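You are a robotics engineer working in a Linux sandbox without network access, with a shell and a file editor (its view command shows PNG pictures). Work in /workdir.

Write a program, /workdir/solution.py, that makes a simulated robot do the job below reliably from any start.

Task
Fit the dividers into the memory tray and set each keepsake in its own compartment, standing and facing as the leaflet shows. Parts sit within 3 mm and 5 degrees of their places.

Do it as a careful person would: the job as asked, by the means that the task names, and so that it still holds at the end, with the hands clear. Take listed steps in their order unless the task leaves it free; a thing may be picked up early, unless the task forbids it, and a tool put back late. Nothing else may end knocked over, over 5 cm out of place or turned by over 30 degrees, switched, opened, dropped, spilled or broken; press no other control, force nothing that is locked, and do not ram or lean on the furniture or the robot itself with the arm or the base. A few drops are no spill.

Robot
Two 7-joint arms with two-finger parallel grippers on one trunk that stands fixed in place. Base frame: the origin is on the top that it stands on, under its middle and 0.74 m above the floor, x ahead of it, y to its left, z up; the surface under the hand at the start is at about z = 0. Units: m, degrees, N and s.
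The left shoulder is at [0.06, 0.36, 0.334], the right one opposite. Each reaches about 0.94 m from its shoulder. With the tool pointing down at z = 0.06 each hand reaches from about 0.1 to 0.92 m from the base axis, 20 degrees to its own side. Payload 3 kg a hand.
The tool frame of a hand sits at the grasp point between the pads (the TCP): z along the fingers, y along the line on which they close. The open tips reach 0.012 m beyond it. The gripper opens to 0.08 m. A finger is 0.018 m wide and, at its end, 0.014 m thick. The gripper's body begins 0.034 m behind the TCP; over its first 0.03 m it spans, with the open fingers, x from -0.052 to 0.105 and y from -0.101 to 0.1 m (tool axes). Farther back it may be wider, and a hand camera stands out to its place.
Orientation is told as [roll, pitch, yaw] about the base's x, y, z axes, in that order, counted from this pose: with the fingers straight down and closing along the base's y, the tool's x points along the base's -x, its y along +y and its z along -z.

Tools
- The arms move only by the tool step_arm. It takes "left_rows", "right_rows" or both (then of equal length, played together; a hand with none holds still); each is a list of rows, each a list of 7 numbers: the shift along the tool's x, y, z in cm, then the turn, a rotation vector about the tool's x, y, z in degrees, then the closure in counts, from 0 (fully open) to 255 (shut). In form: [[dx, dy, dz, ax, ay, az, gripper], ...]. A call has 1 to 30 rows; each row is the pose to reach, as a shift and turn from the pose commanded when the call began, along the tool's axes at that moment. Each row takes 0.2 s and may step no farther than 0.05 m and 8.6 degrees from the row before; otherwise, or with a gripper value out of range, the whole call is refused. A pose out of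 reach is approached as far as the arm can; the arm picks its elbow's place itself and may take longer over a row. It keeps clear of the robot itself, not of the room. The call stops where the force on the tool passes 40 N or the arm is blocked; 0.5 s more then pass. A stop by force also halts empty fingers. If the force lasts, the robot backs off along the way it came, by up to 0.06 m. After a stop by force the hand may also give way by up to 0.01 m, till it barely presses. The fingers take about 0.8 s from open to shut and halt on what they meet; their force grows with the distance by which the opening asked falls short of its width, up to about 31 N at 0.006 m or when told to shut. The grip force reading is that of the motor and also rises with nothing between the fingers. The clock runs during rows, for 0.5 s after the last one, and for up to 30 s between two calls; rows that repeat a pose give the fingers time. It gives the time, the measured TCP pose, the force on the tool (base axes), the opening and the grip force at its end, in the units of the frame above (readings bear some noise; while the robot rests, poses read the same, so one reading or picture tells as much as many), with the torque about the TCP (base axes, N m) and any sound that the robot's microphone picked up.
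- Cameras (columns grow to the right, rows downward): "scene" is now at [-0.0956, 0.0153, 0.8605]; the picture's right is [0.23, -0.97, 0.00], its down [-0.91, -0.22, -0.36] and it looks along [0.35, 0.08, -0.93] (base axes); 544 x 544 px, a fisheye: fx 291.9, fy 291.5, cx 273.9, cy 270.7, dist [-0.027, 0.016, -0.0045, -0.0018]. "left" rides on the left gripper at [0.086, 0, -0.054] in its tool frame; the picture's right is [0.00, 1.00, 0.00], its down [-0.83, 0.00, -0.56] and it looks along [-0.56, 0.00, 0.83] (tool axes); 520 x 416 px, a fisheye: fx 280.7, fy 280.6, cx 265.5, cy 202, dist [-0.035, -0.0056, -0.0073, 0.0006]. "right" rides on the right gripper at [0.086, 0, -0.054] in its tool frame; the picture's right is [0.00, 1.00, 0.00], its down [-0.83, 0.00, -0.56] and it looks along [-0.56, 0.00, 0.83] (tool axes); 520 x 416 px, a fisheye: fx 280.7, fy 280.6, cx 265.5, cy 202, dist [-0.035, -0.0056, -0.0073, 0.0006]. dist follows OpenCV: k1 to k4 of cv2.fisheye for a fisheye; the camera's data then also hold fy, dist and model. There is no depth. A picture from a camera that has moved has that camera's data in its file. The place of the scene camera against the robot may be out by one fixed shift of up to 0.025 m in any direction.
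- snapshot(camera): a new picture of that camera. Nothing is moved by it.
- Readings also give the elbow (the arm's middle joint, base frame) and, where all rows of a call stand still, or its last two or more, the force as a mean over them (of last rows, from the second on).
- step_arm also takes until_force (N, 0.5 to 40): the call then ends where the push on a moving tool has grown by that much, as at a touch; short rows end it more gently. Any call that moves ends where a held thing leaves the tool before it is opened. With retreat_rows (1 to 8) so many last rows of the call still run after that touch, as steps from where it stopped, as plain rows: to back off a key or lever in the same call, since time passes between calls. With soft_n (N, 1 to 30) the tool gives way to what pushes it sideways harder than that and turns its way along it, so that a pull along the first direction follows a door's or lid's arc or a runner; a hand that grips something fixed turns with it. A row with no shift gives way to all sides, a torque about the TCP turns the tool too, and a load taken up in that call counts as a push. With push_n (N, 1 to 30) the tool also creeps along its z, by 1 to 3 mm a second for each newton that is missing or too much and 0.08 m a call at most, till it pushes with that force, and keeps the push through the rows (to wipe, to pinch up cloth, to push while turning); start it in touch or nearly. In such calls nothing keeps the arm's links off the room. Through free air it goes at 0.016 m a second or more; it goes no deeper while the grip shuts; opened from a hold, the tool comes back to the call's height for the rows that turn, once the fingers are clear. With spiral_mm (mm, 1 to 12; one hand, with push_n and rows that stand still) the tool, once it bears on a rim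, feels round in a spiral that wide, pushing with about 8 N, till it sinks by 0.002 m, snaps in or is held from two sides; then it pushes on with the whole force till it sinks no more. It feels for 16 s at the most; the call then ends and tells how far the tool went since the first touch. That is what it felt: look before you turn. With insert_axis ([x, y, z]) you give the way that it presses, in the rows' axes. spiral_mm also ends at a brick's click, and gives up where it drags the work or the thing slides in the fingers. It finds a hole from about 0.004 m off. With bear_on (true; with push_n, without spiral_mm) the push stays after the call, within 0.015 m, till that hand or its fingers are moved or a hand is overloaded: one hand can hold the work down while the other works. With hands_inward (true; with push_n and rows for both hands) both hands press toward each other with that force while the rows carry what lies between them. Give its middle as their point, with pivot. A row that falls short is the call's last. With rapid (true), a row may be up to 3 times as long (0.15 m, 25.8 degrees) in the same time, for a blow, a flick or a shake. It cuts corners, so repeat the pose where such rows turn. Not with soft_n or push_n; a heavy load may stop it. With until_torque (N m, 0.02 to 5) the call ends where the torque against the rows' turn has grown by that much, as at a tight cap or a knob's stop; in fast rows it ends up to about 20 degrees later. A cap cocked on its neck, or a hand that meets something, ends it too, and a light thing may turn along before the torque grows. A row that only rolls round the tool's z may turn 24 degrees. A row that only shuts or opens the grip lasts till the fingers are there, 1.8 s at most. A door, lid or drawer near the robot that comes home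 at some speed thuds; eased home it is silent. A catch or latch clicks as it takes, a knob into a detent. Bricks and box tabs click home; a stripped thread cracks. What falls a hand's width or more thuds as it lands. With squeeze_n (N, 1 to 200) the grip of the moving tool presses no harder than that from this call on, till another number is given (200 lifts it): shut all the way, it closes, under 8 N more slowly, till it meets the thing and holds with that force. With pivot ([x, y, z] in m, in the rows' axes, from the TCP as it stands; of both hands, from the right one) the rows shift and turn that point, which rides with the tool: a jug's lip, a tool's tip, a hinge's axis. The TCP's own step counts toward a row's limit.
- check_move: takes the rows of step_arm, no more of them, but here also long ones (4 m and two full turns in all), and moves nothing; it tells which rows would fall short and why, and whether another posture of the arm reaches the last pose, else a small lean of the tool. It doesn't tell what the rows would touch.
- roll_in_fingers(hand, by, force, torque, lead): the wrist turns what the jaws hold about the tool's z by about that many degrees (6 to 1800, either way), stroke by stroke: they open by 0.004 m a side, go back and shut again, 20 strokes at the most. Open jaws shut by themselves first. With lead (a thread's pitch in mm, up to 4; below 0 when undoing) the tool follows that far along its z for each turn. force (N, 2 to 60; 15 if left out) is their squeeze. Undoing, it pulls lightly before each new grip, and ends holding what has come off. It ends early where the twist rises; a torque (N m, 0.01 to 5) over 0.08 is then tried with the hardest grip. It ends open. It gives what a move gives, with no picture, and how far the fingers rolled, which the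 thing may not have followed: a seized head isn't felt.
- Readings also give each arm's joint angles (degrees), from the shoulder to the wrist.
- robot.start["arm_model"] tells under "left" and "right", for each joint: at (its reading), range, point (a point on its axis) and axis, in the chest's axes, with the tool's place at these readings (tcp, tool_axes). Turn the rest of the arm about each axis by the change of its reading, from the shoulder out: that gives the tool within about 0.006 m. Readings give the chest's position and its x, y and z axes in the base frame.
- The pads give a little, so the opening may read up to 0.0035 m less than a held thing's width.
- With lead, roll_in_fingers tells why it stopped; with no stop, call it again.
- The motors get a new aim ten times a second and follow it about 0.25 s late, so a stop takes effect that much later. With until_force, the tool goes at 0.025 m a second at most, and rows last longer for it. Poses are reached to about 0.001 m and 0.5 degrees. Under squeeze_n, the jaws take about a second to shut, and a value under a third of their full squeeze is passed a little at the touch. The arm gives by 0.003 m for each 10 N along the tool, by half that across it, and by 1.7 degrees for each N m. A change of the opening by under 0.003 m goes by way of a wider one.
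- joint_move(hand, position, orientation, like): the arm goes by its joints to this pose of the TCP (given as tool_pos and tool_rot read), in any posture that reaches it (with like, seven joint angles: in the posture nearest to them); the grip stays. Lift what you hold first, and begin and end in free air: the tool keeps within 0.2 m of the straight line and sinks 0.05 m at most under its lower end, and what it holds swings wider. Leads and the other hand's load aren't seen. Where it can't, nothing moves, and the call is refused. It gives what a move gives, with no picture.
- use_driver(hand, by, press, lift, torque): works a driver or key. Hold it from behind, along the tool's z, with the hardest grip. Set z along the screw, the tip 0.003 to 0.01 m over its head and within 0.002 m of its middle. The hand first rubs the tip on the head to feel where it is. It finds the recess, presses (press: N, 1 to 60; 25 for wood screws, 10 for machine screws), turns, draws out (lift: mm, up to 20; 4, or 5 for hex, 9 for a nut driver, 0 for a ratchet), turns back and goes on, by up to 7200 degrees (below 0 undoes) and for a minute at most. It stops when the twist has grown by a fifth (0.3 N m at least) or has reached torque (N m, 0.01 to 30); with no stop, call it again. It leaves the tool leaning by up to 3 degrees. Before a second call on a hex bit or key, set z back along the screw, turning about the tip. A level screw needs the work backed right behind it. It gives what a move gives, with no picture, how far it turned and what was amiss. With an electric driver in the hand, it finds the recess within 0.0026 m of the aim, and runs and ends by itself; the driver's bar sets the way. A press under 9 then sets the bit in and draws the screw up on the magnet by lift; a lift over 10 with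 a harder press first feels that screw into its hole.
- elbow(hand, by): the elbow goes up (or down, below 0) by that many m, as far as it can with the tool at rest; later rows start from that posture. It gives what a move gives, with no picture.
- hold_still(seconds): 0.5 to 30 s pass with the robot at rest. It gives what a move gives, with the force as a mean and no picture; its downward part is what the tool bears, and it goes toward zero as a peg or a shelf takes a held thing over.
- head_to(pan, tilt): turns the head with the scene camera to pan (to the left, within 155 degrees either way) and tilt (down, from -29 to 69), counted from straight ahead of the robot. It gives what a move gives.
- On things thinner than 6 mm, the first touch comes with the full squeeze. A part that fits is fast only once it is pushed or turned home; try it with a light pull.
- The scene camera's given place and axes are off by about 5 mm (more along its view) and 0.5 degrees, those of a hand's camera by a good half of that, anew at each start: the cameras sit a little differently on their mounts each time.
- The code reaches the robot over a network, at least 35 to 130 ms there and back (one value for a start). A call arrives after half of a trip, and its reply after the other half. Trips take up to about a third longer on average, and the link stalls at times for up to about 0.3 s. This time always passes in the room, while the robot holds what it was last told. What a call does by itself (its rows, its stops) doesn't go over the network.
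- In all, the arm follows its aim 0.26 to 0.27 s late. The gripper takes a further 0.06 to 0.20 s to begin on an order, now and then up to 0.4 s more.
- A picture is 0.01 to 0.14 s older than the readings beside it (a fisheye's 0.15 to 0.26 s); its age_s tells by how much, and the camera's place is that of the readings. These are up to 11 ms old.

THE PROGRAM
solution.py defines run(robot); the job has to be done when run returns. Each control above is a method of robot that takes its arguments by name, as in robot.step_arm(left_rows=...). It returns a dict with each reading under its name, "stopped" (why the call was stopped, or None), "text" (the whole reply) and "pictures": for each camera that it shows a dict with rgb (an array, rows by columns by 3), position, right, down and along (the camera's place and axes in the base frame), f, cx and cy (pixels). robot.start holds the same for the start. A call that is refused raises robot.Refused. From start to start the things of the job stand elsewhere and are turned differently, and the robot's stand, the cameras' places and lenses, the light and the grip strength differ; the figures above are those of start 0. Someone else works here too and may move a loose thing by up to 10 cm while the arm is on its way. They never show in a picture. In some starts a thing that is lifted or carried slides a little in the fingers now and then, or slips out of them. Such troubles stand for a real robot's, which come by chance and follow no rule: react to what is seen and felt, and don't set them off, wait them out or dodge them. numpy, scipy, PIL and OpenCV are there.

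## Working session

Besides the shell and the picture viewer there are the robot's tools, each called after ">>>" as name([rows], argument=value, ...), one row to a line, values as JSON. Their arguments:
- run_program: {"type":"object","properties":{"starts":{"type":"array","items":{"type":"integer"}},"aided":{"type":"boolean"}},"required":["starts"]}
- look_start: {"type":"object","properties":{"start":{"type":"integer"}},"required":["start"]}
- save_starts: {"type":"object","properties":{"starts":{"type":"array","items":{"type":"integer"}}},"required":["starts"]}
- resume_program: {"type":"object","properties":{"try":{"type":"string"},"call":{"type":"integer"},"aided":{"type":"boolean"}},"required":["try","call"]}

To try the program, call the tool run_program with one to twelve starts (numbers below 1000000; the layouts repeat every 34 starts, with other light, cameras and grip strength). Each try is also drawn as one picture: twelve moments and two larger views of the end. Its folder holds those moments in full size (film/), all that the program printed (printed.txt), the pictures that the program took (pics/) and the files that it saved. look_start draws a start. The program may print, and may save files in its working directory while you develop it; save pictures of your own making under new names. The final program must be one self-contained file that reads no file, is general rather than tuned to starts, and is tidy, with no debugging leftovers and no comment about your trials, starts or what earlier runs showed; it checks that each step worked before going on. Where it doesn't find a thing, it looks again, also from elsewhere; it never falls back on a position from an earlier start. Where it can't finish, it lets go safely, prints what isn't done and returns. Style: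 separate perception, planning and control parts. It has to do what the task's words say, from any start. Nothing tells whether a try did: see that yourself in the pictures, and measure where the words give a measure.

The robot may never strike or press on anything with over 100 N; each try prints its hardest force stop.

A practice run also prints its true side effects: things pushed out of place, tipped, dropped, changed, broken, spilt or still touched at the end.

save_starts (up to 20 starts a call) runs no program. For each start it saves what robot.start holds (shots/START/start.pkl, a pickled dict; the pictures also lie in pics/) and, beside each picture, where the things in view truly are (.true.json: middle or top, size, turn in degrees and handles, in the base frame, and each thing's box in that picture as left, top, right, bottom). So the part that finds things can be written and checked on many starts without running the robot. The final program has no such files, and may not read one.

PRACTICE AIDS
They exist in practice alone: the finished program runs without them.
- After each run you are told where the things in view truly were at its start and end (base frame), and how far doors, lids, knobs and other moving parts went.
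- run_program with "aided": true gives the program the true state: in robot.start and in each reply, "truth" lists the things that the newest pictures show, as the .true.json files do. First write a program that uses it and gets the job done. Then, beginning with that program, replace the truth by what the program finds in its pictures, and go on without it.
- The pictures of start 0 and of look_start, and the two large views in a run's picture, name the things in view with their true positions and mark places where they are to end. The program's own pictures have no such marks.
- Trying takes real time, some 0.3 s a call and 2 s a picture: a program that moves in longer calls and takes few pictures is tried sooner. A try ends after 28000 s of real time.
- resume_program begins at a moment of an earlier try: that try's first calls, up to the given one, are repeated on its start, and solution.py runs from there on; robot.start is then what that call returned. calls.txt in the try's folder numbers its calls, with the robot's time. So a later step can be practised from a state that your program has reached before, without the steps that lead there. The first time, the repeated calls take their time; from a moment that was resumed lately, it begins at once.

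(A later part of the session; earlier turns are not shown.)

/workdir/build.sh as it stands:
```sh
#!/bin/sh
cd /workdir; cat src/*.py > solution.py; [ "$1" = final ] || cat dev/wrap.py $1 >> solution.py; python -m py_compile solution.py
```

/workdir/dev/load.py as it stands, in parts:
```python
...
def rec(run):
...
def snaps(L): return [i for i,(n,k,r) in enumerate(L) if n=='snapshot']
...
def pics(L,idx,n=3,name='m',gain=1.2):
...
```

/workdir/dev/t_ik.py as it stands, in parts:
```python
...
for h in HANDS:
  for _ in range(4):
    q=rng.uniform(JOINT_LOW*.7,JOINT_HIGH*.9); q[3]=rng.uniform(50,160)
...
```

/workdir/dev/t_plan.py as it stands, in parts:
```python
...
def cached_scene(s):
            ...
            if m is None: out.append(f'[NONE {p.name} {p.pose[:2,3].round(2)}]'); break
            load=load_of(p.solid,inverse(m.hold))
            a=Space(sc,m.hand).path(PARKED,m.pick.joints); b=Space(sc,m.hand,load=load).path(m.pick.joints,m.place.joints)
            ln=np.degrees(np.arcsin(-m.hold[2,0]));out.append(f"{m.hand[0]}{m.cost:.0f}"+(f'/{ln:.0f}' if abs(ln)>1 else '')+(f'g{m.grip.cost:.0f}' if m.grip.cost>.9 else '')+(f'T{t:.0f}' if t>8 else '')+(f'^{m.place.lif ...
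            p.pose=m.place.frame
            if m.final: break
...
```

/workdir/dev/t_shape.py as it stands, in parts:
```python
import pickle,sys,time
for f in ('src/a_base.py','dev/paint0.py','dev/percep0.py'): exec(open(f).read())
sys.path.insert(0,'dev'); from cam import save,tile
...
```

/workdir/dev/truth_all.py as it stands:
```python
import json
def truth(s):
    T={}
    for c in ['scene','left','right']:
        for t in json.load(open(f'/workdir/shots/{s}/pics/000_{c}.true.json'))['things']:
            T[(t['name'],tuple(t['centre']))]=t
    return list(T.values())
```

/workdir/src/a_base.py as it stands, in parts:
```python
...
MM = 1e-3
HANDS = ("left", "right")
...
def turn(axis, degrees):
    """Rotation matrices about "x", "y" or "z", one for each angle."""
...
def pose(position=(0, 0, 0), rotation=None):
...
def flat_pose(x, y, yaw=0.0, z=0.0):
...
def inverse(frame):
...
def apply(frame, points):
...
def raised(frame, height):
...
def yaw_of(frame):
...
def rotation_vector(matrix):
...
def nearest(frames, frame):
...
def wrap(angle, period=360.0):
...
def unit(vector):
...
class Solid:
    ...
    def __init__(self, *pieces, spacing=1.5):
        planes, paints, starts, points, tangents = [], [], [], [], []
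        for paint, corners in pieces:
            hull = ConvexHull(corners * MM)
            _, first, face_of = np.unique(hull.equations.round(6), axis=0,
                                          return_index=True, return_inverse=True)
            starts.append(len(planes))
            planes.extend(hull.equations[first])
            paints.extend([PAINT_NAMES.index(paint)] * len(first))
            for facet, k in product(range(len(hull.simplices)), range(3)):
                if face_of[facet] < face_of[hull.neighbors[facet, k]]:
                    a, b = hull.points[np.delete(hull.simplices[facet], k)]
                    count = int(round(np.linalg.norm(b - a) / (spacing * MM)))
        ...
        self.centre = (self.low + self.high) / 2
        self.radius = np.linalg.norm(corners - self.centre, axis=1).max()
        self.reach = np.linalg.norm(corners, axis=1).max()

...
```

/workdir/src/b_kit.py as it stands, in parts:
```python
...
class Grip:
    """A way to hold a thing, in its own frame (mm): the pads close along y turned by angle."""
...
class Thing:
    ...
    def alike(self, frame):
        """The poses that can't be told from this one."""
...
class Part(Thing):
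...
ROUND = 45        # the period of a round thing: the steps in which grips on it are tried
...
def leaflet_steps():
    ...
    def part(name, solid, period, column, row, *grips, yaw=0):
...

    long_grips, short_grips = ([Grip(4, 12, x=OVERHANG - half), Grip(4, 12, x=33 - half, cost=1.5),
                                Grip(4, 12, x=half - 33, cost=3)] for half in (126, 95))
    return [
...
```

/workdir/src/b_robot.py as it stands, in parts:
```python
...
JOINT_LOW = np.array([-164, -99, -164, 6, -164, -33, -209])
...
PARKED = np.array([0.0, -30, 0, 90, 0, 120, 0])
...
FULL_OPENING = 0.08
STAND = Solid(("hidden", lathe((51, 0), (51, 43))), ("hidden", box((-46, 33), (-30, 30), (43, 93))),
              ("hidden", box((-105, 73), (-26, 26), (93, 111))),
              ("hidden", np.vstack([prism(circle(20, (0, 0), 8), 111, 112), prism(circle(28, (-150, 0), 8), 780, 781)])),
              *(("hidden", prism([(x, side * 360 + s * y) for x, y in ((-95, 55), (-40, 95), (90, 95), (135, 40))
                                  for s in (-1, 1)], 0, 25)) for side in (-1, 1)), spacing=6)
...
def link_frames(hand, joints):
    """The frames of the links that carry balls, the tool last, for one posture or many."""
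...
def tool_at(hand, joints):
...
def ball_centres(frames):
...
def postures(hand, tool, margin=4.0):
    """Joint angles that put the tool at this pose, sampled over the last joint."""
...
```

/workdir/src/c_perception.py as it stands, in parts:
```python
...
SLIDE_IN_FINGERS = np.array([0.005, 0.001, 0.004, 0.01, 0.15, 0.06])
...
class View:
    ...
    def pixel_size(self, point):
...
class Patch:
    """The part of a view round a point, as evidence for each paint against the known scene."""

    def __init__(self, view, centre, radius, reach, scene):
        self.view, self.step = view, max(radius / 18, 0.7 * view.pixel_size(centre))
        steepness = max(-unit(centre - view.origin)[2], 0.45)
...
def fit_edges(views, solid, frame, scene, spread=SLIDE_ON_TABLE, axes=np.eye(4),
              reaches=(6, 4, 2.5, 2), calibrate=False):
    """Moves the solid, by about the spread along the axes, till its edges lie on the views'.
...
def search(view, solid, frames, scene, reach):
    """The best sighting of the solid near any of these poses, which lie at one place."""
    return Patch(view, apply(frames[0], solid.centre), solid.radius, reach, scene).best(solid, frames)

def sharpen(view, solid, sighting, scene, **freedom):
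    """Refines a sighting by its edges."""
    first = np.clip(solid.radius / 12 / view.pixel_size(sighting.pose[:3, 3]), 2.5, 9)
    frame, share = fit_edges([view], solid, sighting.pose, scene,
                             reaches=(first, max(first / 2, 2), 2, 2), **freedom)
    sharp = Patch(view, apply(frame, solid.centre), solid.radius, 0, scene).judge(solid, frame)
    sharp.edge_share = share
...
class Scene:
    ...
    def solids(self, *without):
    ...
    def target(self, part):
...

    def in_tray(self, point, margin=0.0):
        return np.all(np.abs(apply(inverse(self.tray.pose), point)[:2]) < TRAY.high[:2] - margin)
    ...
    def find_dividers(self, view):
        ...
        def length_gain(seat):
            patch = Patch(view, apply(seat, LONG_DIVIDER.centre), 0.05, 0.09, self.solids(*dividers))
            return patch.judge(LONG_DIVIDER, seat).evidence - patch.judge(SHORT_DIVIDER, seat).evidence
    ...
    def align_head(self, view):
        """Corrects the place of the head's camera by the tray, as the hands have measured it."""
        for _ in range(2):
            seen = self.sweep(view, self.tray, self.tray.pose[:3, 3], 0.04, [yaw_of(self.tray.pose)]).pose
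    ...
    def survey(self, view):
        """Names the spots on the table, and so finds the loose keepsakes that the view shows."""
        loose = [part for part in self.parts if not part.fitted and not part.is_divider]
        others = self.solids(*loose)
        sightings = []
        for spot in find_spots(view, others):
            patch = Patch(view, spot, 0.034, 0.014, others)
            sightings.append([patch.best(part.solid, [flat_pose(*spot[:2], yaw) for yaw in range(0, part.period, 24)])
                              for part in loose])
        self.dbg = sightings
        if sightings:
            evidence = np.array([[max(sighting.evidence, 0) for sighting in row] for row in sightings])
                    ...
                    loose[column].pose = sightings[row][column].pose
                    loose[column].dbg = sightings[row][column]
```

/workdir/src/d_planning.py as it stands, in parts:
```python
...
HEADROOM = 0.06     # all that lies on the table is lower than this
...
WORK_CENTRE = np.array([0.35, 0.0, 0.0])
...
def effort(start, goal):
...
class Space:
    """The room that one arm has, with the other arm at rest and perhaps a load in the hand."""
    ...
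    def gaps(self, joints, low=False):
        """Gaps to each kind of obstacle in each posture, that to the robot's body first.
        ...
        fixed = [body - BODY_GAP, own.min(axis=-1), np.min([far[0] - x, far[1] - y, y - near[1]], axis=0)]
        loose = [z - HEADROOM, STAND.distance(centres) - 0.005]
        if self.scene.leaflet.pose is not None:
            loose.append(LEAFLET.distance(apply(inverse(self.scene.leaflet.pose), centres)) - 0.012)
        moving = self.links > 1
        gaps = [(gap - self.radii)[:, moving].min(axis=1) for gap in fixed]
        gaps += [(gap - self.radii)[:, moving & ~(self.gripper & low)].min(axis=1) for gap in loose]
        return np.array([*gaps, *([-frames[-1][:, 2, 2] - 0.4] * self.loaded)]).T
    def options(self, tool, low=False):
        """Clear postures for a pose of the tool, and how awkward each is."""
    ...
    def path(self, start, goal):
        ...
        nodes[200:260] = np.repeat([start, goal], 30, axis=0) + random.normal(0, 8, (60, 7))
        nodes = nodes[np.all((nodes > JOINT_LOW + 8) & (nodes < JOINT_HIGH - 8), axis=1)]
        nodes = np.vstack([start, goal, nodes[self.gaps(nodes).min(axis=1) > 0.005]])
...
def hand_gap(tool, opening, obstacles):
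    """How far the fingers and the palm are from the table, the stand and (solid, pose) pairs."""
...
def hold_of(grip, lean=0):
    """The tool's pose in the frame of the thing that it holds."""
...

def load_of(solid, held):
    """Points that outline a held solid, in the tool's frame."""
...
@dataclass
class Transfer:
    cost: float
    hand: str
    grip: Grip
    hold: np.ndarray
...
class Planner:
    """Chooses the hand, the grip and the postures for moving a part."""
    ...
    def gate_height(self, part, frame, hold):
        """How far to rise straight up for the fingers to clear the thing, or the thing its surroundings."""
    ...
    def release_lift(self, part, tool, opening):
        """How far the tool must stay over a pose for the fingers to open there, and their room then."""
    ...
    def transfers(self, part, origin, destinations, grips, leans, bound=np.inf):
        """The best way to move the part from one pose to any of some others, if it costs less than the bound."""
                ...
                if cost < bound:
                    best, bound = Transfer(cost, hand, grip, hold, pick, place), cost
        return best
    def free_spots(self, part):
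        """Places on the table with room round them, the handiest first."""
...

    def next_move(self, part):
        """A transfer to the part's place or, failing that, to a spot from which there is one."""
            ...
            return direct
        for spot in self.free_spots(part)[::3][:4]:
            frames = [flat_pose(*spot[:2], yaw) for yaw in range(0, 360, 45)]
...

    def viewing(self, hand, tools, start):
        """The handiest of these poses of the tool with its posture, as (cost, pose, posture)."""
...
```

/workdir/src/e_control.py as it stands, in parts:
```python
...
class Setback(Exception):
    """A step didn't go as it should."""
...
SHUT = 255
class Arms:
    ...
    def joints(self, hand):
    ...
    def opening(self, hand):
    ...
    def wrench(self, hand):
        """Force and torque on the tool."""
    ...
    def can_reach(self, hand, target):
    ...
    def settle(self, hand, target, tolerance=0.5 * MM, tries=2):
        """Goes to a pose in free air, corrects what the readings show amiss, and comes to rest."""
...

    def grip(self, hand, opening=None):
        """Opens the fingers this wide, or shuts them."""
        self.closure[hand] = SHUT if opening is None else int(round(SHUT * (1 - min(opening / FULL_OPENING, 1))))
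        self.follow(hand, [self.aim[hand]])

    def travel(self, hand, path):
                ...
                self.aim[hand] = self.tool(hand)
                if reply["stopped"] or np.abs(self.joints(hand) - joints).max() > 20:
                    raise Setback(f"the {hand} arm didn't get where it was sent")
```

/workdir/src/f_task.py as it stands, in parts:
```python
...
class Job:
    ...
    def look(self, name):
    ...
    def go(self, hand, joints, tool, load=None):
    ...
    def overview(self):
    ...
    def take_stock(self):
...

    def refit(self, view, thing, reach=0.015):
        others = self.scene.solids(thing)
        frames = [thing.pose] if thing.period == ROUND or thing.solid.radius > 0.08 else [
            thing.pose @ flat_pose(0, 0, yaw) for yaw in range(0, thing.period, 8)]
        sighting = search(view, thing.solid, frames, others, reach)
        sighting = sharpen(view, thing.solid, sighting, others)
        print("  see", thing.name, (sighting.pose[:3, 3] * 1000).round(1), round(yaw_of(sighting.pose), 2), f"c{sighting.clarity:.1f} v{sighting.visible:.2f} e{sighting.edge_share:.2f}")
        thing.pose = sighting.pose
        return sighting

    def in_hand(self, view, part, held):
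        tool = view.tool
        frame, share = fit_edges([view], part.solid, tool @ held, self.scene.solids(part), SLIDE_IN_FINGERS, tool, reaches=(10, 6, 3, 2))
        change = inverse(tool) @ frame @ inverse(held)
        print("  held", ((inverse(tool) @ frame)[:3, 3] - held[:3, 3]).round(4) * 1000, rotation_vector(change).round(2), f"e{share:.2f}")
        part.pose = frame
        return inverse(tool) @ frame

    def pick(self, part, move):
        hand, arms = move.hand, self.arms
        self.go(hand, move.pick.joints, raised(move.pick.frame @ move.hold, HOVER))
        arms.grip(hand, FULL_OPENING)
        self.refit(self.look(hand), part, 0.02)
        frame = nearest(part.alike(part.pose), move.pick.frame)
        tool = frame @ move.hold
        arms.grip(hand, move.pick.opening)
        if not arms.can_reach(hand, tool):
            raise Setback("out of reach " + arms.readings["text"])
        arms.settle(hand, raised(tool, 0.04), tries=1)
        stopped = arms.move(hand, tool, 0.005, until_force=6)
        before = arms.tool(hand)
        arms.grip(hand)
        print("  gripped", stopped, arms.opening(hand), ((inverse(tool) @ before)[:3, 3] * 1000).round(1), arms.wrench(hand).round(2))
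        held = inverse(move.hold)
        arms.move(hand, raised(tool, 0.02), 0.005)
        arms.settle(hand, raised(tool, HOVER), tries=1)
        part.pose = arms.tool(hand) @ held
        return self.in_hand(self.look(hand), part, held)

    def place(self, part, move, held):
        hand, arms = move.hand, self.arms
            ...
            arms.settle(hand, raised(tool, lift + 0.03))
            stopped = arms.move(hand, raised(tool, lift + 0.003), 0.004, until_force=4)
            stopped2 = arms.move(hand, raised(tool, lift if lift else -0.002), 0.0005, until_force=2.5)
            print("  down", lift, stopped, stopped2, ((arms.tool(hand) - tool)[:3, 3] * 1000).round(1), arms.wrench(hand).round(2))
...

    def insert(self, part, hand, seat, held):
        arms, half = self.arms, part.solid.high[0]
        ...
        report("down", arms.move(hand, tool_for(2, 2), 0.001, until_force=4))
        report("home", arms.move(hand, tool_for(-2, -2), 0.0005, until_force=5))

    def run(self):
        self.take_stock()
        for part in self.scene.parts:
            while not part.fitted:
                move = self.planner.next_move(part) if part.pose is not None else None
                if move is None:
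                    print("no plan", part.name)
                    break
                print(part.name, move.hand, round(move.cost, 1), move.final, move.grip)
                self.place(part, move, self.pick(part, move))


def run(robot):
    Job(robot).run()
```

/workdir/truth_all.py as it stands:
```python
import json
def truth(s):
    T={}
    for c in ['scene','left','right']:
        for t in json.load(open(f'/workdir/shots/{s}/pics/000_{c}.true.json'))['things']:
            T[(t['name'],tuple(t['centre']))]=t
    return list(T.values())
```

>>> run_program(starts=[8])

```text
start 8: the program ran to its end; ended at 28 s after 17 calls; force stops 0; side effects: none; picture: runs/012_start8/film.png
truly, at the start (base frame, m): memory tray middle [0.41, 0.034, 0.017], turned 177.0 degrees; long divider middle [0.485, 0.318, 0.018], turned -102.0 degrees; long divider middle [0.526, 0.309, 0.018], turned -102.0 degrees; short divider middle [0.362, 0.344, 0.018], turned -102.0 degrees; short divider middle [0.403, 0.335, 0.018], turned -102.0 degrees; short divider middle [0.444, 0.327, 0.018], turned -102.0 degrees; beach photo block middle [0.356, -0.14, 0.009], turned 94.0 degrees; yellow star middle [0.269, 0.204, 0.008], turned 76.0 degrees; toy lighthouse middle [0.278, -0.144, 0.023], turned -144.0 degrees; toy boat middle [0.509, -0.278, 0.015], turned -89.0 degrees; brass compass middle [0.411, -0.259, 0.008], turned -24.0 degrees; heart keepsake middle [0.093, -0.094, 0.008], turned -133.0 degrees; toy beach hut middle [0.47, -0.397, 0.017], turned -50.0 degrees; sand bottle middle [0.216, -0.232, 0.021], turned 3.0 degrees; sunset photo block middle [0.006, -0.136, 0.009], turned 113.0 degrees; toy pail middle [0.423, -0.191, 0.014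], turned -127.0 degrees
truly, at the end (base frame, m): memory tray middle [0.41, 0.034, 0.017], turned 177.0 degrees; long divider middle [0.485, 0.318, 0.018], turned -102.0 degrees; long divider middle [0.526, 0.309, 0.018], turned -102.0 degrees; short divider middle [0.362, 0.344, 0.018], turned -102.0 degrees; short divider middle [0.403, 0.335, 0.018], turned -102.0 degrees; short divider middle [0.444, 0.327, 0.018], turned -102.0 degrees; beach photo block middle [0.356, -0.14, 0.009], turned 94.0 degrees; yellow star middle [0.269, 0.204, 0.008], turned 76.0 degrees; toy boat middle [0.509, -0.278, 0.015], turned -89.0 degrees; brass compass middle [0.411, -0.259, 0.008], turned -24.0 degrees; heart keepsake middle [0.093, -0.094, 0.008], turned -133.0 degrees; sand bottle middle [0.216, -0.232, 0.021], turned 3.0 degrees; sunset photo block middle [0.006, -0.136, 0.009], turned 113.0 degrees; toy pail middle [0.423, -0.191, 0.014], turned -127.0 degrees
[17] done | real 20 {'joint_move': 4, 'step_arm': 8, 'snapshot': 6, 'check_move': 0}
```

```bash
cd /workdir; cat runs/012*/notes.txt; python - <<'E'
exec(open('/workdir/dev/load.py').read())
L=rec(12); pics(L,snaps(L),2)
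E
```

```text
[9] reach True
[10] [0.0686 0.001  0.1401] [ 0.5   0.8   0.2  -0.02 -0.02 -0.01]
[12] reach True
[13] False [0.0692 0.0009 0.1054] [ 0.    0.4  -0.1   0.08  0.01  0.01]
[17] done
```

View /workdir/pics/m.png

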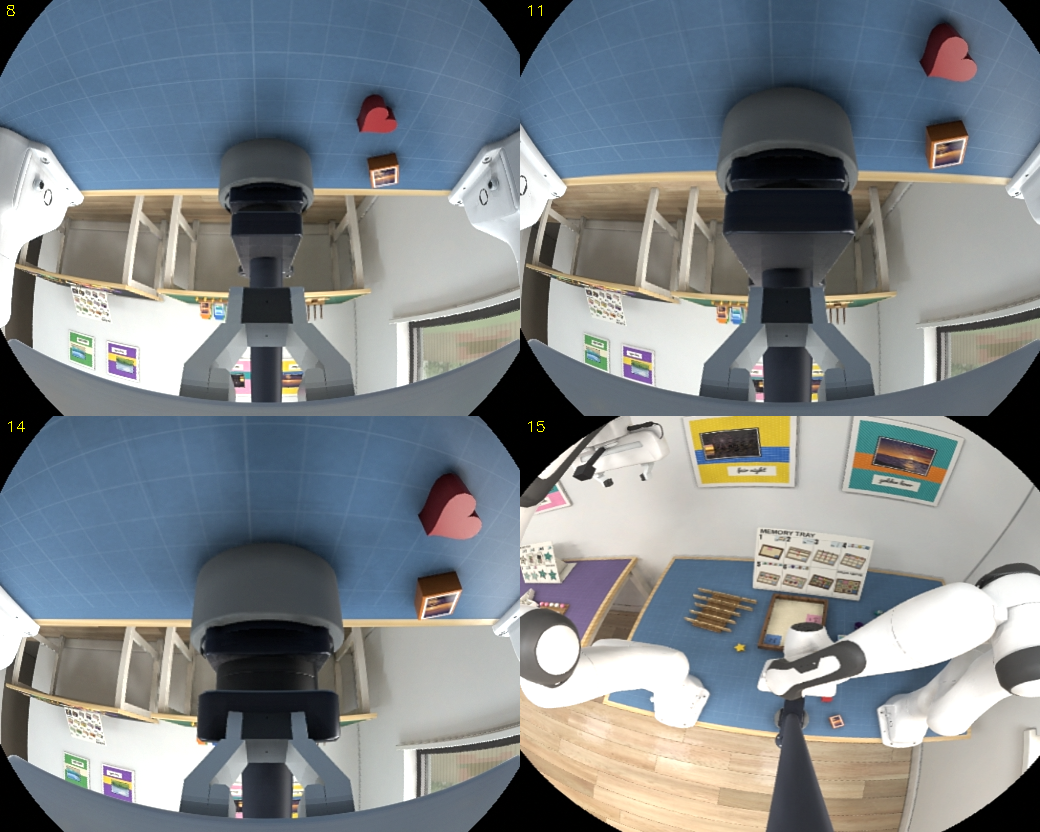

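```bash
cd /workdir; python - <<'E'
s=open('src/d_planning.py').read()
a=s.index("        for spot in self.free_spots(part)[::3][:4]:"); b=s.index("    def viewing(")
s=s[:a]+'''        for grips, spot in product((part.grips, rough_grips(part)), self.free_spots(part)[::3][:4]):
            frames = [flat_pose(*spot[:2], yaw) for yaw in range(0, 360, 45)]
            staging = self.transfers(part, part.pose, frames, grips, (0, -20, 20, -33, 33, 44, 50, 55),
                                     direct.cost - 3 if direct else np.inf)
            if staging and self.transfers(part, staging.place.frame, targets, part.grips, (0,)):
                return replace(staging, final=False)
        return direct

'''+s[b:]
s=s.replace('''def load_of(''','''def rough_grips(part):
    """Grips off the middle or askew, which will do to fetch a thing out of a corner."""
    grips = []
    for grip, askew, slide in product(part.grips, (0, -15, 15, -30, 30), (0, 8)):
        axes = turn("z", grip.angle + askew)
        across = (part.solid.corners / MM - (grip.x, grip.y, 0)) @ axes[:, 1]
        x, y, _ = (grip.x, grip.y, 0) + axes @ (slide, (across.max() + across.min()) / 2, 0)
        grips.append(Grip(np.ptp(across), min(grip.tips, part.solid.high[2] / MM - 7), grip.angle + askew, x, y,
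                          grip.cost + abs(askew) / 15 + slide / 8))
    return grips


def load_of(''')
open('src/d_planning.py','w').write(s)
s=open('src/b_kit.py').read()
s=s.replace("x=33 - half, cost=1.5)","x=33 - half, cost=2.5)").replace("x=half - 33, cost=3)","x=half - 33, cost=5)")
open('src/b_kit.py','w').write(s)
E
export OMP_NUM_THREADS=1 OPENBLAS_NUM_THREADS=1; (timeout 570 python dev/t_plan.py 0 1 5 > /tmp/p1.txt 2>&1 &  timeout 570 python dev/t_plan.py 11 15 27 > /tmp/p2.txt 2>&1; wait); sort -n /tmp/p1.txt /tmp/p2.txt
```

```text
0 l5 l6<1,2> r3 r6g2 l5 r6/-15 r4<1,2> r2 l8 r5 [NONE heart [ 0.09 -0.01]] l3 r2<1,2> l11/15 r3 50
1 l4 l5 r8/15g2<1,2> r7/15g2 l5 l9/-44g2(stage beach photo [ 0.1  -0.02] 44)<1,2> r5<1,2> r6 r3 r2 r4 r4 r2 r2 r5 l6 17
5 l4 l7<1,3> l8g2 l5 l5 r6<1,2> r4 r2 r2 r5 r10/-33g1T14(stage heart [0.17 0.31] 33) r4 r2 r2 l10/15<2,2> r3 26
11 l6<1,2> l8<1,3> r7/15g2 l6 l5 r5 r4 r2 r2 r4 r7 l4 r4<1,2> [NONE sunset photo [0.09 0.  ]] r3 29
15 l5 l8g2<1,2> l7g2 l7g2 l7g2 l6 r7/-44g1T17(stage star [0.1  0.02] 44) l5 r1 r4g1 r4 l6 r2 r3 r5 r3<1,2> 28
27 r4 r3 r4 r3 r2 l6 l7<None,3> l2 l3/15 r6 l4 l6g1<1,2> r11/15<1,2> l5 l7<1,2> 17
```

```bash
cd /workdir; cat > /tmp/t.py <<'E'
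__name__='x'
exec(open('/workdir/dev/t_plan.py').read())
for s,name in ((0,'heart'),(11,'sunset photo')):
    sc=cached_scene(s); pl=Planner(sc)
    for p in sc.parts:
        if p.name==name: break
        p.pose=sc.target(p); p.fitted=True
    print(s,p.pose[:3,3],yaw_of(p.pose),[(q.name,q.pose[:2,3].round(3)) for q in sc.parts if not q.fitted], sc.tray.pose[:2,3])
    res=[]
    for g,lean in product(rough_grips(p),(-33,44,50,55)):
        tool=p.pose@hold_of(g,lean); op=g.width*MM+0.008
        a=hand_gap(tool,op,[]); b=hand_gap(tool,op,sc.solids(p))
        if a>0:
            n=[len(Space(sc,h).options(tool,True)[0]) for h in HANDS]; n0=[len(postures(h,tool)) for h in HANDS]
            res.append((round(a*1000,1),round(b*1000,1),lean,g.angle,round(yaw_of(p.pose)+g.angle)%360,g.cost,n,n0))
    for r in sorted(res,reverse=True)[:12]: print(r)
sc=cached_scene(27); pl=Planner(sc)
for p in sc.parts:
    if p.name=='star': break
    p.pose=sc.target(p); p.fitted=True
m=pl.next_move(p); print(m.hand,m.pick.joints,p.pose[:3,3],Space(sc,m.hand).gaps(np.array([PARKED,m.pick.joints])))
E
python /tmp/t.py
```

```text
0 [ 0.0916 -0.0052  0.    ] -96.0 [('heart', array([ 0.092, -0.005])), ('beach hut', array([ 0.285, -0.197])), ('sand bottle', array([0.102, 0.152])), ('sunset photo', array([ 0.045, -0.185])), ('pail', array([0.156, 0.018]))] [0.322 0.126]
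(np.float64(6.4), np.float64(-4.8), 50, 90, 354, 2.0, [0, 0], [61, 70])
(np.float64(6.4), np.float64(-13.3), 50, 105, 9, 3.0, [0, 0], [73, 64])
(np.float64(3.6), np.float64(-2.5), 50, 75, 339, 3.0, [0, 0], [66, 85])
(np.float64(3.6), np.float64(-13.0), 50, 120, 24, 4.0, [0, 0], [93, 64])
(np.float64(3.2), np.float64(-13.2), 50, 109, 13, 3.0, [0, 0], [74, 65])
(np.float64(2.5), np.float64(-3.4), 55, 56, 320, 2.0, [0, 0], [71, 166])
(np.float64(2.5), np.float64(-4.1), 55, 60, 324, 4.0, [0, 0], [69, 158])
(np.float64(2.5), np.float64(-6.2), 55, 75, 339, 3.0, [0, 0], [61, 85])
(np.float64(2.5), np.float64(-6.2), 55, 75, 339, 2.0, [0, 0], [62, 85])
(np.float64(2.5), np.float64(-6.2), 55, 71, 335, 3.0, [0, 0], [64, 95])
(np.float64(2.5), np.float64(-6.3), 55, 90, 354, 2.0, [0, 0], [62, 70])
(np.float64(2.5), np.float64(-8.3), 55, 90, 354, 1.0, [0, 0], [65, 72])
11 [0.0865 0.0003 0.    ] -167.99999999999997 [('sunset photo', array([0.086, 0.   ])), ('pail', array([ 0.268, -0.01 ]))] [0.326 0.191]
(np.float64(3.1), np.float64(3.1), 55, 180, 12, 1.5, [0, 0], [74, 60])
(np.float64(3.1), np.float64(3.1), 55, 165, 357, 2.5, [0, 0], [64, 69])
(np.float64(2.5), np.float64(2.5), 55, 150, 342, 3.5, [0, 0], [61, 82])
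(np.float64(0.9), np.float64(0.9), 55, 165, 357, 1.5, [0, 0], [65, 68])
(np.float64(0.8), np.float64(0.8), 55, 195, 27, 2.5, [0, 0], [119, 66])
(np.float64(0.2), np.float64(0.2), 50, 165, 357, 2.5, [0, 0], [65, 70])
left [ 27.0219  50.6095  67.9592 126.6551 -64.8739  52.3003  11.    ] [ 0.007 -0.163  0.   ] [[ 0.3367  0.1192  0.1858  0.2966  0.2299  0.4636]
 [-0.0065  0.2126  0.2799  0.0205  0.0034  0.3742]]
```

```bash
cd /workdir; python - <<'E'
s=open('src/d_planning.py').read()
s=s.replace('''        loose = [z - HEADROOM, STAND.distance(centres) - 0.005]
''','''        loose = [z - HEADROOM, STAND.distance(centres) - 0.005]
        deep = (z - self.radii < HEADROOM) & ~self.gripper & (self.links > 1)
        if low and deep.any():
            loose[0][deep] = np.min([z[deep], *(solid.distance(apply(inverse(frame), centres[deep]))
                                                for solid, frame in self.scene.solids())], axis=0) - 0.005
''')
s=s.replace('''        nodes = nodes[np.all((nodes > JOINT_LOW + 8)''','''        for end, rise, inward in product((start, goal), (0.06, 0.14, 0.22), (0, 0.1)):
            tool = tool_at(self.hand, end)
            above = postures(self.hand, raised(pose(inward * unit(WORK_CENTRE - tool[:3, 3]) * [1, 1, 0]) @ tool, rise))
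            nodes = np.vstack([nodes, above[np.argsort(effort(end, above))[:12:4]]])
        nodes = nodes[np.all((nodes > JOINT_LOW + 8)''')
s=s.replace('''class Transfer:
    cost: float
''','''class Transfer:
    cost: float
    part: Part
''').replace("Transfer(cost, hand,","Transfer(cost, part, hand,")
a=s.index("    def next_move("); b=s.index("    def viewing(")
s=s[:a]+'''    def direct(self, part, origin):
        targets = part.alike(self.scene.target(part))
        upright = self.transfers(part, origin, targets, part.grips, (0,))
        if upright and upright.cost < 9:
            return upright
        return self.transfers(part, origin, targets, part.grips, (-15, 15, -30, 30),
                              upright.cost if upright else np.inf) or upright

    def staging(self, part, bound=np.inf):
        """A transfer to a free spot from which the part can go straight to its place."""
        for grips in (part.grips, rough_grips(part)):
            for spot in self.free_spots(part)[::3][:4]:
                frames = [flat_pose(*spot[:2], yaw) for yaw in range(0, 360, 45)]
                move = self.transfers(part, part.pose, frames, grips, (0, -20, 20, -33, 33, 44, 50, 55), bound)
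                if move is None:
                    break
                if self.direct(part, move.place.frame):
                    return replace(move, final=False)
        return None

    def next_move(self, part):
        """A transfer of the part to its place, or else to a better spot, or else of a neighbour out of its way."""
        direct = self.direct(part, part.pose)
        if direct and (direct.cost < 15 or part.is_divider):
            return direct
        move = self.staging(part, direct.cost - 3 if direct else np.inf) or direct
        neighbours = {np.linalg.norm(loose.pose[:3, 3] - part.pose[:3, 3]): loose for loose in self.scene.loose()
                      if loose is not part and loose.pose is not None}
        for distance in sorted(neighbours):
            if move is None and distance < 0.16:
                move = self.staging(neighbours[distance])
        return move

'''+s[b:]
open('src/d_planning.py','w').write(s)
s=open('src/c_perception.py').read()
s=s.replace('''    def in_tray(''','''    def loose(self):
        """The keepsakes that are not in their places yet."""
        return [part for part in self.parts if not part.fitted and not part.is_divider]

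    def in_tray(''').replace("loose = [part for part in self.parts if not part.fitted and not part.is_divider]\n        others","loose = self.loose()\n        others")
open('src/c_perception.py','w').write(s)
s=open('dev/t_plan.py').read()
s=s.replace("range(2)","range(4)").replace("load_of(p.solid","load_of(m.part.solid").replace("p.pose=m.place.frame","m.part.pose=m.place.frame").replace("(stage {p.name} {p.pose[:2,3].round(2)}","(stage {m.part.name} {m.part.pose[:2,3].round(2)}")
open('dev/t_plan.py','w').write(s)
E
export OMP_NUM_THREADS=1 OPENBLAS_NUM_THREADS=1; (timeout 570 python dev/t_plan.py 0 16  > /tmp/p1.txt 2>&1 &  timeout 570 python dev/t_plan.py 11 27 > /tmp/p2.txt 2>&1; wait); sort -n /tmp/p1.txt /tmp/p2.txt
```

```text
0 l5 l6<1,2> r3 r6g2 l5 r6/-15^17 r4^16<1,2> r2 l8 r5^16 l3T15(stage pail [0.16 0.02] 0) l8/-50g1(stage heart [ 0.09 -0.01] 50) r5^16 l3^1 r2<1,2> l11/15^17 r4^6 33
11 l6<1,2> l8<1,3> r7/15g2 l6 l5 r5^15 r4^16 r2 r2 r4^16 r7^16 l4^1 r4<1,2> r9/-55g2(stage sunset photo [0.09 0.  ] 55) r4^15 r3^6 20
16 l4 l4 r8g2<1,2> l6/15g2 l4 r6^15 r9/-30^18 l2 r6/-30 r10/-50(stage compass [ 0.14 -0.44] 50)<1,2> l4^16 r11/-30^19 l6^1<1,2> r6/-30^6 r12^16 r11/-30^3<1,2> 25
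27 r4 r3 r4 r3 r2 l6^15 l7^16<2,3> l2 l3/15 r6^16 l4^16 l6g1^11<1,2> r11/15^9<1,2> l5^15 l7^6<1,2> 15
```

```bash
cd /workdir; python - <<'E'
s=open('src/a_base.py').read()
s=s.replace('''        self.reach = np''','''        self.grain = min(self.radius / 18, (self.high - self.low).min() / 2.5)   # a step that resolves its shape
        self.reach = np''')
open('src/a_base.py','w').write(s)
s=open('src/c_perception.py').read()
s=s.replace('''    def __init__(self, view, centre, radius, reach, scene):
        self.view, self.step = view, max(radius / 18, 0.7 * view.pixel_size(centre))''','''    def __init__(self, view, centre, radius, grain, reach, scene):
        self.view, self.step = view, max(grain, 0.7 * view.pixel_size(centre))''')
s=s.replace("solid.centre), solid.radius, reach, scene)","solid.centre), solid.radius, solid.grain, reach, scene)")
s=s.replace("solid.centre), solid.radius, 0, scene)","solid.centre), solid.radius, solid.grain, 0, scene)")
s=s.replace("0.05, 0.09, self.solids","0.05, 0.0028, 0.09, self.solids").replace("Patch(view, spot, 0.034, 0.014","Patch(view, spot, 0.034, 0.0019, 0.014")
s=s.replace("        self.dbg = sightings\n","").replace("                    loose[column].dbg = sightings[row][column]\n","")
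s=s.replace("first = np.clip(solid.radius / 12 / view","first = np.clip(1.5 * solid.grain / view")
open('src/c_perception.py','w').write(s)
s=open('src/e_control.py').read()
s=s.replace('''                if reply["stopped"] or np.abs(self.joints(hand) - joints).max() > 20:''','''                astray = ball_centres(link_frames(hand, self.joints(hand))) - ball_centres(link_frames(hand, joints))
                if reply["stopped"] or np.linalg.norm(astray, axis=1).max() > 0.04:''')
s=s.replace('''    def grip(self, hand, opening=None):
        """Opens the fingers this wide, or shuts them."""
        self.closure[hand] = SHUT if opening is None else int(round(SHUT * (1 - min(opening / FULL_OPENING, 1))))
''','''    def preset(self, hand, opening):
        """Sets the opening for the rows to come."""
        self.closure[hand] = int(round(SHUT * (1 - min(opening / FULL_OPENING, 1))))

    def grip(self, hand, opening=0.0):
        """Opens the fingers this wide, or shuts them."""
        self.preset(hand, opening)
''')
open('src/e_control.py','w').write(s)

s=open('src/f_task.py').read()
a=s.index("    def refit("); 
s=s[:a]+'''    def refit(self, view, thing, reach=0.015):
        others = self.scene.solids(thing)
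        frames = [thing.pose] if thing.period == ROUND or thing.solid.radius > 0.08 else [
            thing.pose @ flat_pose(0, 0, yaw) for yaw in range(0, thing.period, 8)]
        sighting = search(view, thing.solid, frames, others, reach)
        sighting = sharpen(view, thing.solid, sighting, others)
        print("  see", thing.name, (sighting.pose[:3, 3] * 1000).round(1), round(yaw_of(sighting.pose), 2), f"c{sighting.clarity:.1f} v{sighting.visible:.2f} e{sighting.edge_share:.2f}")
        if sighting.clarity < 0.3:
            raise Setback(f"the {thing.name} isn't there")
        thing.pose = sighting.pose
        return sighting

    def in_hand(self, view, part, held):
        tool = view.tool
        if self.arms.opening("left" if view.camera is self.cameras["left"] else "right") < 0.001:
            raise Setback("lost it")
        spread = np.array([0.004, 0.0003, 0.001, 0.002, 0.01, 0.003]) if part.is_divider else SLIDE_IN_FINGERS
        frame, share = fit_edges([view], part.solid, tool @ held, self.scene.solids(part), spread, tool, reaches=(6, 4, 3, 2))
        change = inverse(tool) @ frame @ inverse(held)
        print("  held", ((inverse(tool) @ frame)[:3, 3] - held[:3, 3]).round(4) * 1000, rotation_vector(change).round(2), f"e{share:.2f}")
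        part.pose = frame
        return inverse(tool) @ frame

    def pick(self, move):
        part, hand, arms = move.part, move.hand, self.arms
        arms.preset(hand, move.pick.opening)
        self.go(hand, move.pick.joints, move.pick.hover)
        self.refit(self.look(hand), part, 0.02)
        frame = nearest(part.alike(part.pose), move.pick.frame) if part.period != ROUND else pose(part.pose[:3, 3], move.pick.frame[:3, :3])
        tool = frame @ move.hold
        gate = raised(tool, self.planner.gate_height(part, frame, move.hold))
        if not arms.can_reach(hand, tool):
            self.planner.refused.append((hand, tool))
            raise Setback("out of reach " + arms.readings["text"])
        arms.settle(hand, gate, tries=1)
        self.refit(self.look(hand), part, 0.004)
        stopped = arms.move(hand, tool, 0.005, until_force=6)
        before = arms.tool(hand)
        arms.grip(hand)
        print("  gripped", stopped, arms.opening(hand), ((inverse(tool) @ before)[:3, 3] * 1000).round(1), arms.wrench(hand).round(2))
        held = inverse(move.hold)
        self.look(hand)
        arms.move(hand, gate, 0.005)
        arms.settle(hand, move.pick.hover, tries=1)
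        part.pose = arms.tool(hand) @ held
        return self.in_hand(self.look(hand), part, held)

    def place(self, move, held):
        part, hand, arms = move.part, move.hand, self.arms
        self.go(hand, move.place.joints, move.place.hover, load_of(part.solid, held))
        view = self.look(hand)
        part.pose = view.tool @ held
        if move.final:
            self.refit(view, self.scene.tray)
        held = self.in_hand(view, part, held)
        seat = nearest(part.alike(self.scene.target(part)), move.place.frame) if move.final else move.place.frame
        if not arms.can_reach(hand, raised(seat @ inverse(held), move.place.lift)):
            raise Setback("out of reach " + arms.readings["text"])
        if part.is_divider and move.final:
            self.insert(part, hand, seat, held)
        else:
            arms.settle(hand, raised(seat @ inverse(held), 0.032))
            view = self.look(hand)
            held = self.in_hand(view, part, held)
            tool = pose(seat[:3, 3] - (seat @ move.hold @ held)[:3, 3]) @ seat @ move.hold
            tool = pose(seat[:3, 3]) @ flat_pose(0, 0, wrap(yaw_of(seat) - yaw_of(tool @ held), part.period) * (part.period != ROUND)) @ pose(-seat[:3, 3]) @ tool
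            lift, _ = self.planner.release_lift(part, tool, move.place.opening)
            lift = move.place.lift if lift is None else lift
            stopped = arms.move(hand, raised(tool, lift + 0.003), 0.004, until_force=5)
            stopped2 = arms.move(hand, raised(tool, lift if lift else -0.001), 0.001, until_force=5)
            print("  down", lift, stopped, stopped2, ((arms.tool(hand) - tool)[:3, 3] * 1000).round(1), arms.wrench(hand).round(2))
            self.look(hand)
        arms.grip(hand, move.place.opening)
        print("  released", arms.opening(hand), arms.wrench(hand).round(2))
        arms.move(hand, raised(arms.aim[hand], 0.025), 0.005)
        arms.settle(hand, move.place.hover, tries=1)
        part.pose = seat
        view = self.look(hand)
        if move.final:
            self.refit(view, self.scene.tray)
        self.refit(view, part, 0.006)
        error = inverse(self.scene.target(part)) @ part.pose
        print("  error", (error[:3, 3] * 1000).round(1), round(wrap(yaw_of(error), part.period), 1))
        part.fitted = move.final

'''+s[s.index("    def insert("):s.index("    def run(self)")].replace("until_force=2.5","until_force=5").replace("until_force=4","until_force=5")+'''    def run(self):
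        self.take_stock()
        for part in self.scene.parts:
            for attempt in range(4):
                if part.fitted:
                    break
                move = self.planner.next_move(part) if part.pose is not None else None
                if move is None:
                    print("no plan", part.name)
                    break
                print(move.part.name, move.hand, round(move.cost, 1), move.final, move.grip)
                try:
                    self.place(move, self.pick(move))
                except Setback as setback:
                    print("SETBACK", setback)
                    self.arms.move(move.hand, raised(self.arms.tool(move.hand), 0.08))
                    self.look(move.hand)
                    self.arms.grip(move.hand, 0.05)
                    view = self.overview()
                    if part.is_divider:
                        part.pose = None
                    self.scene.survey(view)
        self.overview()
        print("done")


def run(robot):
    Job(robot).run()
'''
open('src/f_task.py','w').write(s)
E
./build.sh
```

```text
(no output)
```

>>> run_program(starts=[18,31,22,33], aided=true)

```text
start 18: the program ran to its end; ended at 708 s after 532 calls; force stops 1, the hardest at 40 N; side effects: none; picture: runs/013_start18/film.png
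truly, at the start (base frame, m): memory tray middle [0.331, 0.011, 0.017], turned -91.0 degrees; long divider middle [0.352, 0.362, 0.018], turned -57.0 degrees; long divider middle [0.387, 0.384, 0.018], turned -57.0 degrees; short divider middle [0.247, 0.293, 0.018], turned -57.0 degrees; short divider middle [0.282, 0.316, 0.018], turned -57.0 degrees; short divider middle [0.317, 0.339, 0.018], turned -57.0 degrees; beach photo block middle [0.236, -0.382, 0.009], turned -42.0 degrees; yellow star middle [0.511, 0.053, 0.008], turned -109.0 degrees; toy lighthouse middle [0.477, -0.188, 0.023], turned -168.0 degrees; toy boat middle [0.173, -0.147, 0.015], turned -73.0 degrees; brass compass middle [0.55, -0.304, 0.008], turned 171.0 degrees; heart keepsake middle [0.262, -0.188, 0.008], turned -169.0 degrees; toy beach hut middle [0.18, 0.082, 0.017], turned 119.0 degrees; sand bottle middle [0.495, -0.064, 0.021], turned 111.0 degrees; sunset photo block middle [0.301, -0.347, 0.009], turned -3.0 degrees; toy pail middle [0.361, -0.374, 0.014], turned 53.0 degrees
truly, at the end (base frame, m): memory tray middle [0.329, 0.004, 0.017], turned -92.0 degrees; long divider middle [0.29, 0.002, 0.034], turned -99.0 degrees; long divider middle [0.36, 0.003, 0.022], turned -92.0 degrees; short divider middle [0.331, 0.065, 0.036], turned -1.0 degrees; short divider middle [0.322, 0.002, 0.038], turned 0.0 degrees; short divider middle [0.311, -0.059, 0.038], turned 0.0 degrees; beach photo block middle [0.394, 0.094, 0.018], turned -92.0 degrees; yellow star middle [0.391, -0.031, 0.018], turned -93.0 degrees; toy lighthouse middle [0.389, -0.092, 0.033], turned 166.0 degrees; toy boat middle [0.333, 0.099, 0.025], turned -92.0 degrees; brass compass middle [0.331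, 0.036, 0.018], turned 177.0 degrees; heart keepsake middle [0.328, -0.027, 0.018], turned -92.0 degrees; toy beach hut middle [0.325, -0.089, 0.026], turned 88.0 degrees; sand bottle middle [0.268, 0.094, 0.03], turned 131.0 degrees; sunset photo block middle [0.262, 0.026, 0.018], turned -87.0 degrees; toy pail middle [0.265, -0.023, 0.023], turned 97.0 degrees
[532] done | real 1036 {'head_to': 1, 'joint_move': 239, 'snapshot': 201, 'step_arm': 425, 'check_move': 26}

start 31: the program ran to its end; ended at 781 s after 553 calls; force stops 0; side effects: none; picture: runs/013_start31/film.png
truly, at the start (base frame, m): memory tray middle [0.351, -0.033, 0.017], turned -82.0 degrees; long divider middle [0.341, 0.303, 0.018], turned -75.0 degrees; long divider middle [0.381, 0.314, 0.018], turned -75.0 degrees; short divider middle [0.219, 0.272, 0.018], turned -75.0 degrees; short divider middle [0.259, 0.282, 0.018], turned -75.0 degrees; short divider middle [0.3, 0.293, 0.018], turned -75.0 degrees; beach photo block middle [0.407, -0.227, 0.009], turned 100.0 degrees; yellow star middle [0.251, -0.387, 0.008], turned 150.0 degrees; toy lighthouse middle [0.537, -0.286, 0.023], turned -99.0 degrees; toy boat middle [0.329, -0.462, 0.015], turned -100.0 degrees; brass compass middle [0.22, -0.226, 0.008], turned -135.0 degrees; heart keepsake middle [0.154, -0.014, 0.008], turned 69.0 degrees; toy beach hut middle [0.469, -0.272, 0.017], turned 64.0 degrees; sand bottle middle [0.504, -0.133, 0.021], turned 96.0 degrees; sunset photo block middle [0.319, -0.276, 0.009], turned 104.0 degrees; toy pail middle [0.138, -0.204, 0.014], turned -44.0 degrees
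truly, at the end (base frame, m): memory tray middle [0.35, -0.033, 0.017], turned -82.0 degrees; long divider middle [0.32, -0.038, 0.022], turned -82.0 degrees; long divider middle [0.381, -0.029, 0.022], turned -82.0 degrees; short divider middle [0.342, 0.028, 0.022], turned 7.0 degrees; short divider middle [0.35, -0.034, 0.022], turned 7.0 degrees; short divider middle [0.358, -0.095, 0.022], turned 8.0 degrees; beach photo block middle [0.4, 0.067, 0.018], turned -82.0 degrees; yellow star middle [0.414, -0.054, 0.018], turned 133.0 degrees; toy lighthouse middle [0.426, -0.118, 0.033], turned -25.0 degrees; toy boat middle [0.338, 0.058, 0.025], turned -82.0 degrees; brass compass middle [0.345, -0.002, 0.018], turned -82.0 degrees; heart keepsake middle [0.358, -0.063, 0.018], turned -79.0 degrees; toy beach hut middle [0.364, -0.123, 0.026], turned 99.0 degrees; sand bottle middle [0.279, 0.053, 0.03], turned 151.0 degrees; sunset photo block middle [0.285, -0.012, 0.018], turned -81.0 degrees; toy pail middle [0.294, -0.073, 0.023], turned -37.0 degrees
[553] done | real 1084 {'head_to': 1, 'joint_move': 250, 'snapshot': 214, 'step_arm': 444, 'check_move': 27}

start 22: the program ran to its end; ended at 661 s after 492 calls; force stops 1, the hardest at 40 N; side effects: none; picture: runs/013_start22/film.png
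truly, at the start (base frame, m): memory tray middle [0.273, 0.044, 0.017], turned -174.0 degrees; long divider middle [0.352, 0.311, 0.018], turned -77.0 degrees; long divider middle [0.393, 0.321, 0.018], turned -77.0 degrees; short divider middle [0.229, 0.281, 0.018], turned -77.0 degrees; short divider middle [0.27, 0.291, 0.018], turned -77.0 degrees; short divider middle [0.311, 0.301, 0.018], turned -77.0 degrees; beach photo block middle [0.542, -0.222, 0.009], turned -19.0 degrees; yellow star middle [0.239, -0.349, 0.008], turned 131.0 degrees; toy lighthouse middle [0.459, 0.002, 0.023], turned 86.0 degrees; toy boat middle [0.34, -0.27, 0.015], turned -115.0 degrees; brass compass middle [0.474, -0.107, 0.008], turned -162.0 degrees; heart keepsake middle [0.381, -0.347, 0.008], turned 92.0 degrees; toy beach hut middle [0.22, -0.269, 0.017], turned -175.0 degrees; sand bottle middle [0.249, -0.208, 0.021], turned -18.0 degrees; sunset photo block middle [0.222, -0.142, 0.009], turned -64.0 degrees; toy pail middle [0.458, -0.443, 0.014], turned 111.0 degrees
truly, at the end (base frame, m): memory tray middle [0.273, 0.043, 0.017], turned -173.0 degrees; long divider middle [0.269, 0.074, 0.022], turned 7.0 degrees; long divider middle [0.276, 0.012, 0.022], turned 7.0 degrees; short divider middle [0.334, 0.05, 0.022], turned -83.0 degrees; short divider middle [0.273, 0.043, 0.022], turned -84.0 degrees; short divider middle [0.211, 0.033, 0.037], turned -84.0 degrees; beach photo block middle [0.37, -0.01, 0.018], turned -175.0 degrees; yellow star middle [0.249, -0.023, 0.018], turned -102.0 degrees; toy lighthouse middle [0.191, -0.029, 0.033], turned 48.0 degrees; toy boat middle [0.368, 0.053, 0.025], turned -173.0 degrees; brass compass middle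 [0.306, 0.045, 0.018], turned -84.0 degrees; heart keepsake middle [0.242, 0.039, 0.018], turned -166.0 degrees; toy beach hut middle [0.181, 0.031, 0.026], turned -173.0 degrees; sand bottle middle [0.357, 0.113, 0.03], turned 33.0 degrees; sunset photo block middle [0.295, 0.11, 0.018], turned -176.0 degrees; toy pail middle [0.231, 0.102, 0.023], turned 164.0 degrees
[492] done | real 975 {'head_to': 1, 'joint_move': 203, 'snapshot': 191, 'step_arm': 423, 'check_move': 25}

start 33: the program ran to its end; ended at 626 s after 469 calls; force stops 0; side effects: none; picture: runs/013_start33/film.png
truly, at the start (base frame, m): memory tray middle [0.359, 0.064, 0.017], turned 96.0 degrees; long divider middle [0.369, 0.36, 0.018], turned -95.0 degrees; long divider middle [0.411, 0.356, 0.018], turned -95.0 degrees; short divider middle [0.244, 0.372, 0.018], turned -95.0 degrees; short divider middle [0.286, 0.368, 0.018], turned -95.0 degrees; short divider middle [0.327, 0.364, 0.018], turned -95.0 degrees; beach photo block middle [0.365, -0.181, 0.009], turned -118.0 degrees; yellow star middle [0.486, -0.181, 0.008], turned 106.0 degrees; toy lighthouse middle [0.492, -0.113, 0.023], turned 100.0 degrees; toy boat middle [0.53, -0.291, 0.015], turned 111.0 degrees; brass compass middle [0.257, -0.141, 0.008], turned -107.0 degrees; heart keepsake middle [0.393, -0.288, 0.008], turned -172.0 degrees; toy beach hut middle [0.147, -0.089, 0.017], turned -108.0 degrees; sand bottle middle [0.515, -0.035, 0.021], turned -138.0 degrees; sunset photo block middle [0.249, -0.356, 0.009], turned 122.0 degrees; toy pail middle [0.324, -0.271, 0.014], turned -132.0 degrees
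truly, at the end (base frame, m): memory tray middle [0.358, 0.064, 0.017], turned 96.0 degrees; long divider middle [0.389, 0.067, 0.022], turned -84.0 degrees; long divider middle [0.327, 0.06, 0.022], turned -84.0 degrees; short divider middle [0.244, 0.372, 0.018], turned -96.0 degrees; short divider middle [0.358, 0.063, 0.022], turned 6.0 degrees; short divider middle [0.352, 0.125, 0.022], turned 6.0 degrees; beach photo block middle [0.307, -0.035, 0.018], turned 96.0 degrees; yellow star middle [0.296, 0.085, 0.018], turned 97.0 degrees; toy lighthouse middle [0.286, 0.149, 0.033], turned 105.0 degrees; toy boat middle [0.366, -0.031, 0.025], turned 97.0 degrees; brass compass middle [0.363, 0.032, 0.018], turned -83.0 degrees; heart keepsake middle [0.353, 0.096, 0.018], turned 99.0 degrees; toy beach hut middle [0.347, 0.158, 0.026], turned -85.0 degrees; sand bottle middle [0.431, -0.024, 0.03], turned -176.0 degrees; sunset photo block middle [0.422, 0.039, 0.018], turned 96.0 degrees; toy pail middle [0.414, 0.103, 0.023], turned -60.0 degrees
[469] done | real 911 {'head_to': 1, 'joint_move': 182, 'snapshot': 191, 'step_arm': 371, 'check_move': 22}
```

```bash
cd /workdir; ls runs
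```

```text
003_start0
004_start0
005_start0
006_start0
007_start0
008_start0
009_start18
010_start8
011_start8
012_start8
013_start18
013_start22
013_start31
013_start33
```

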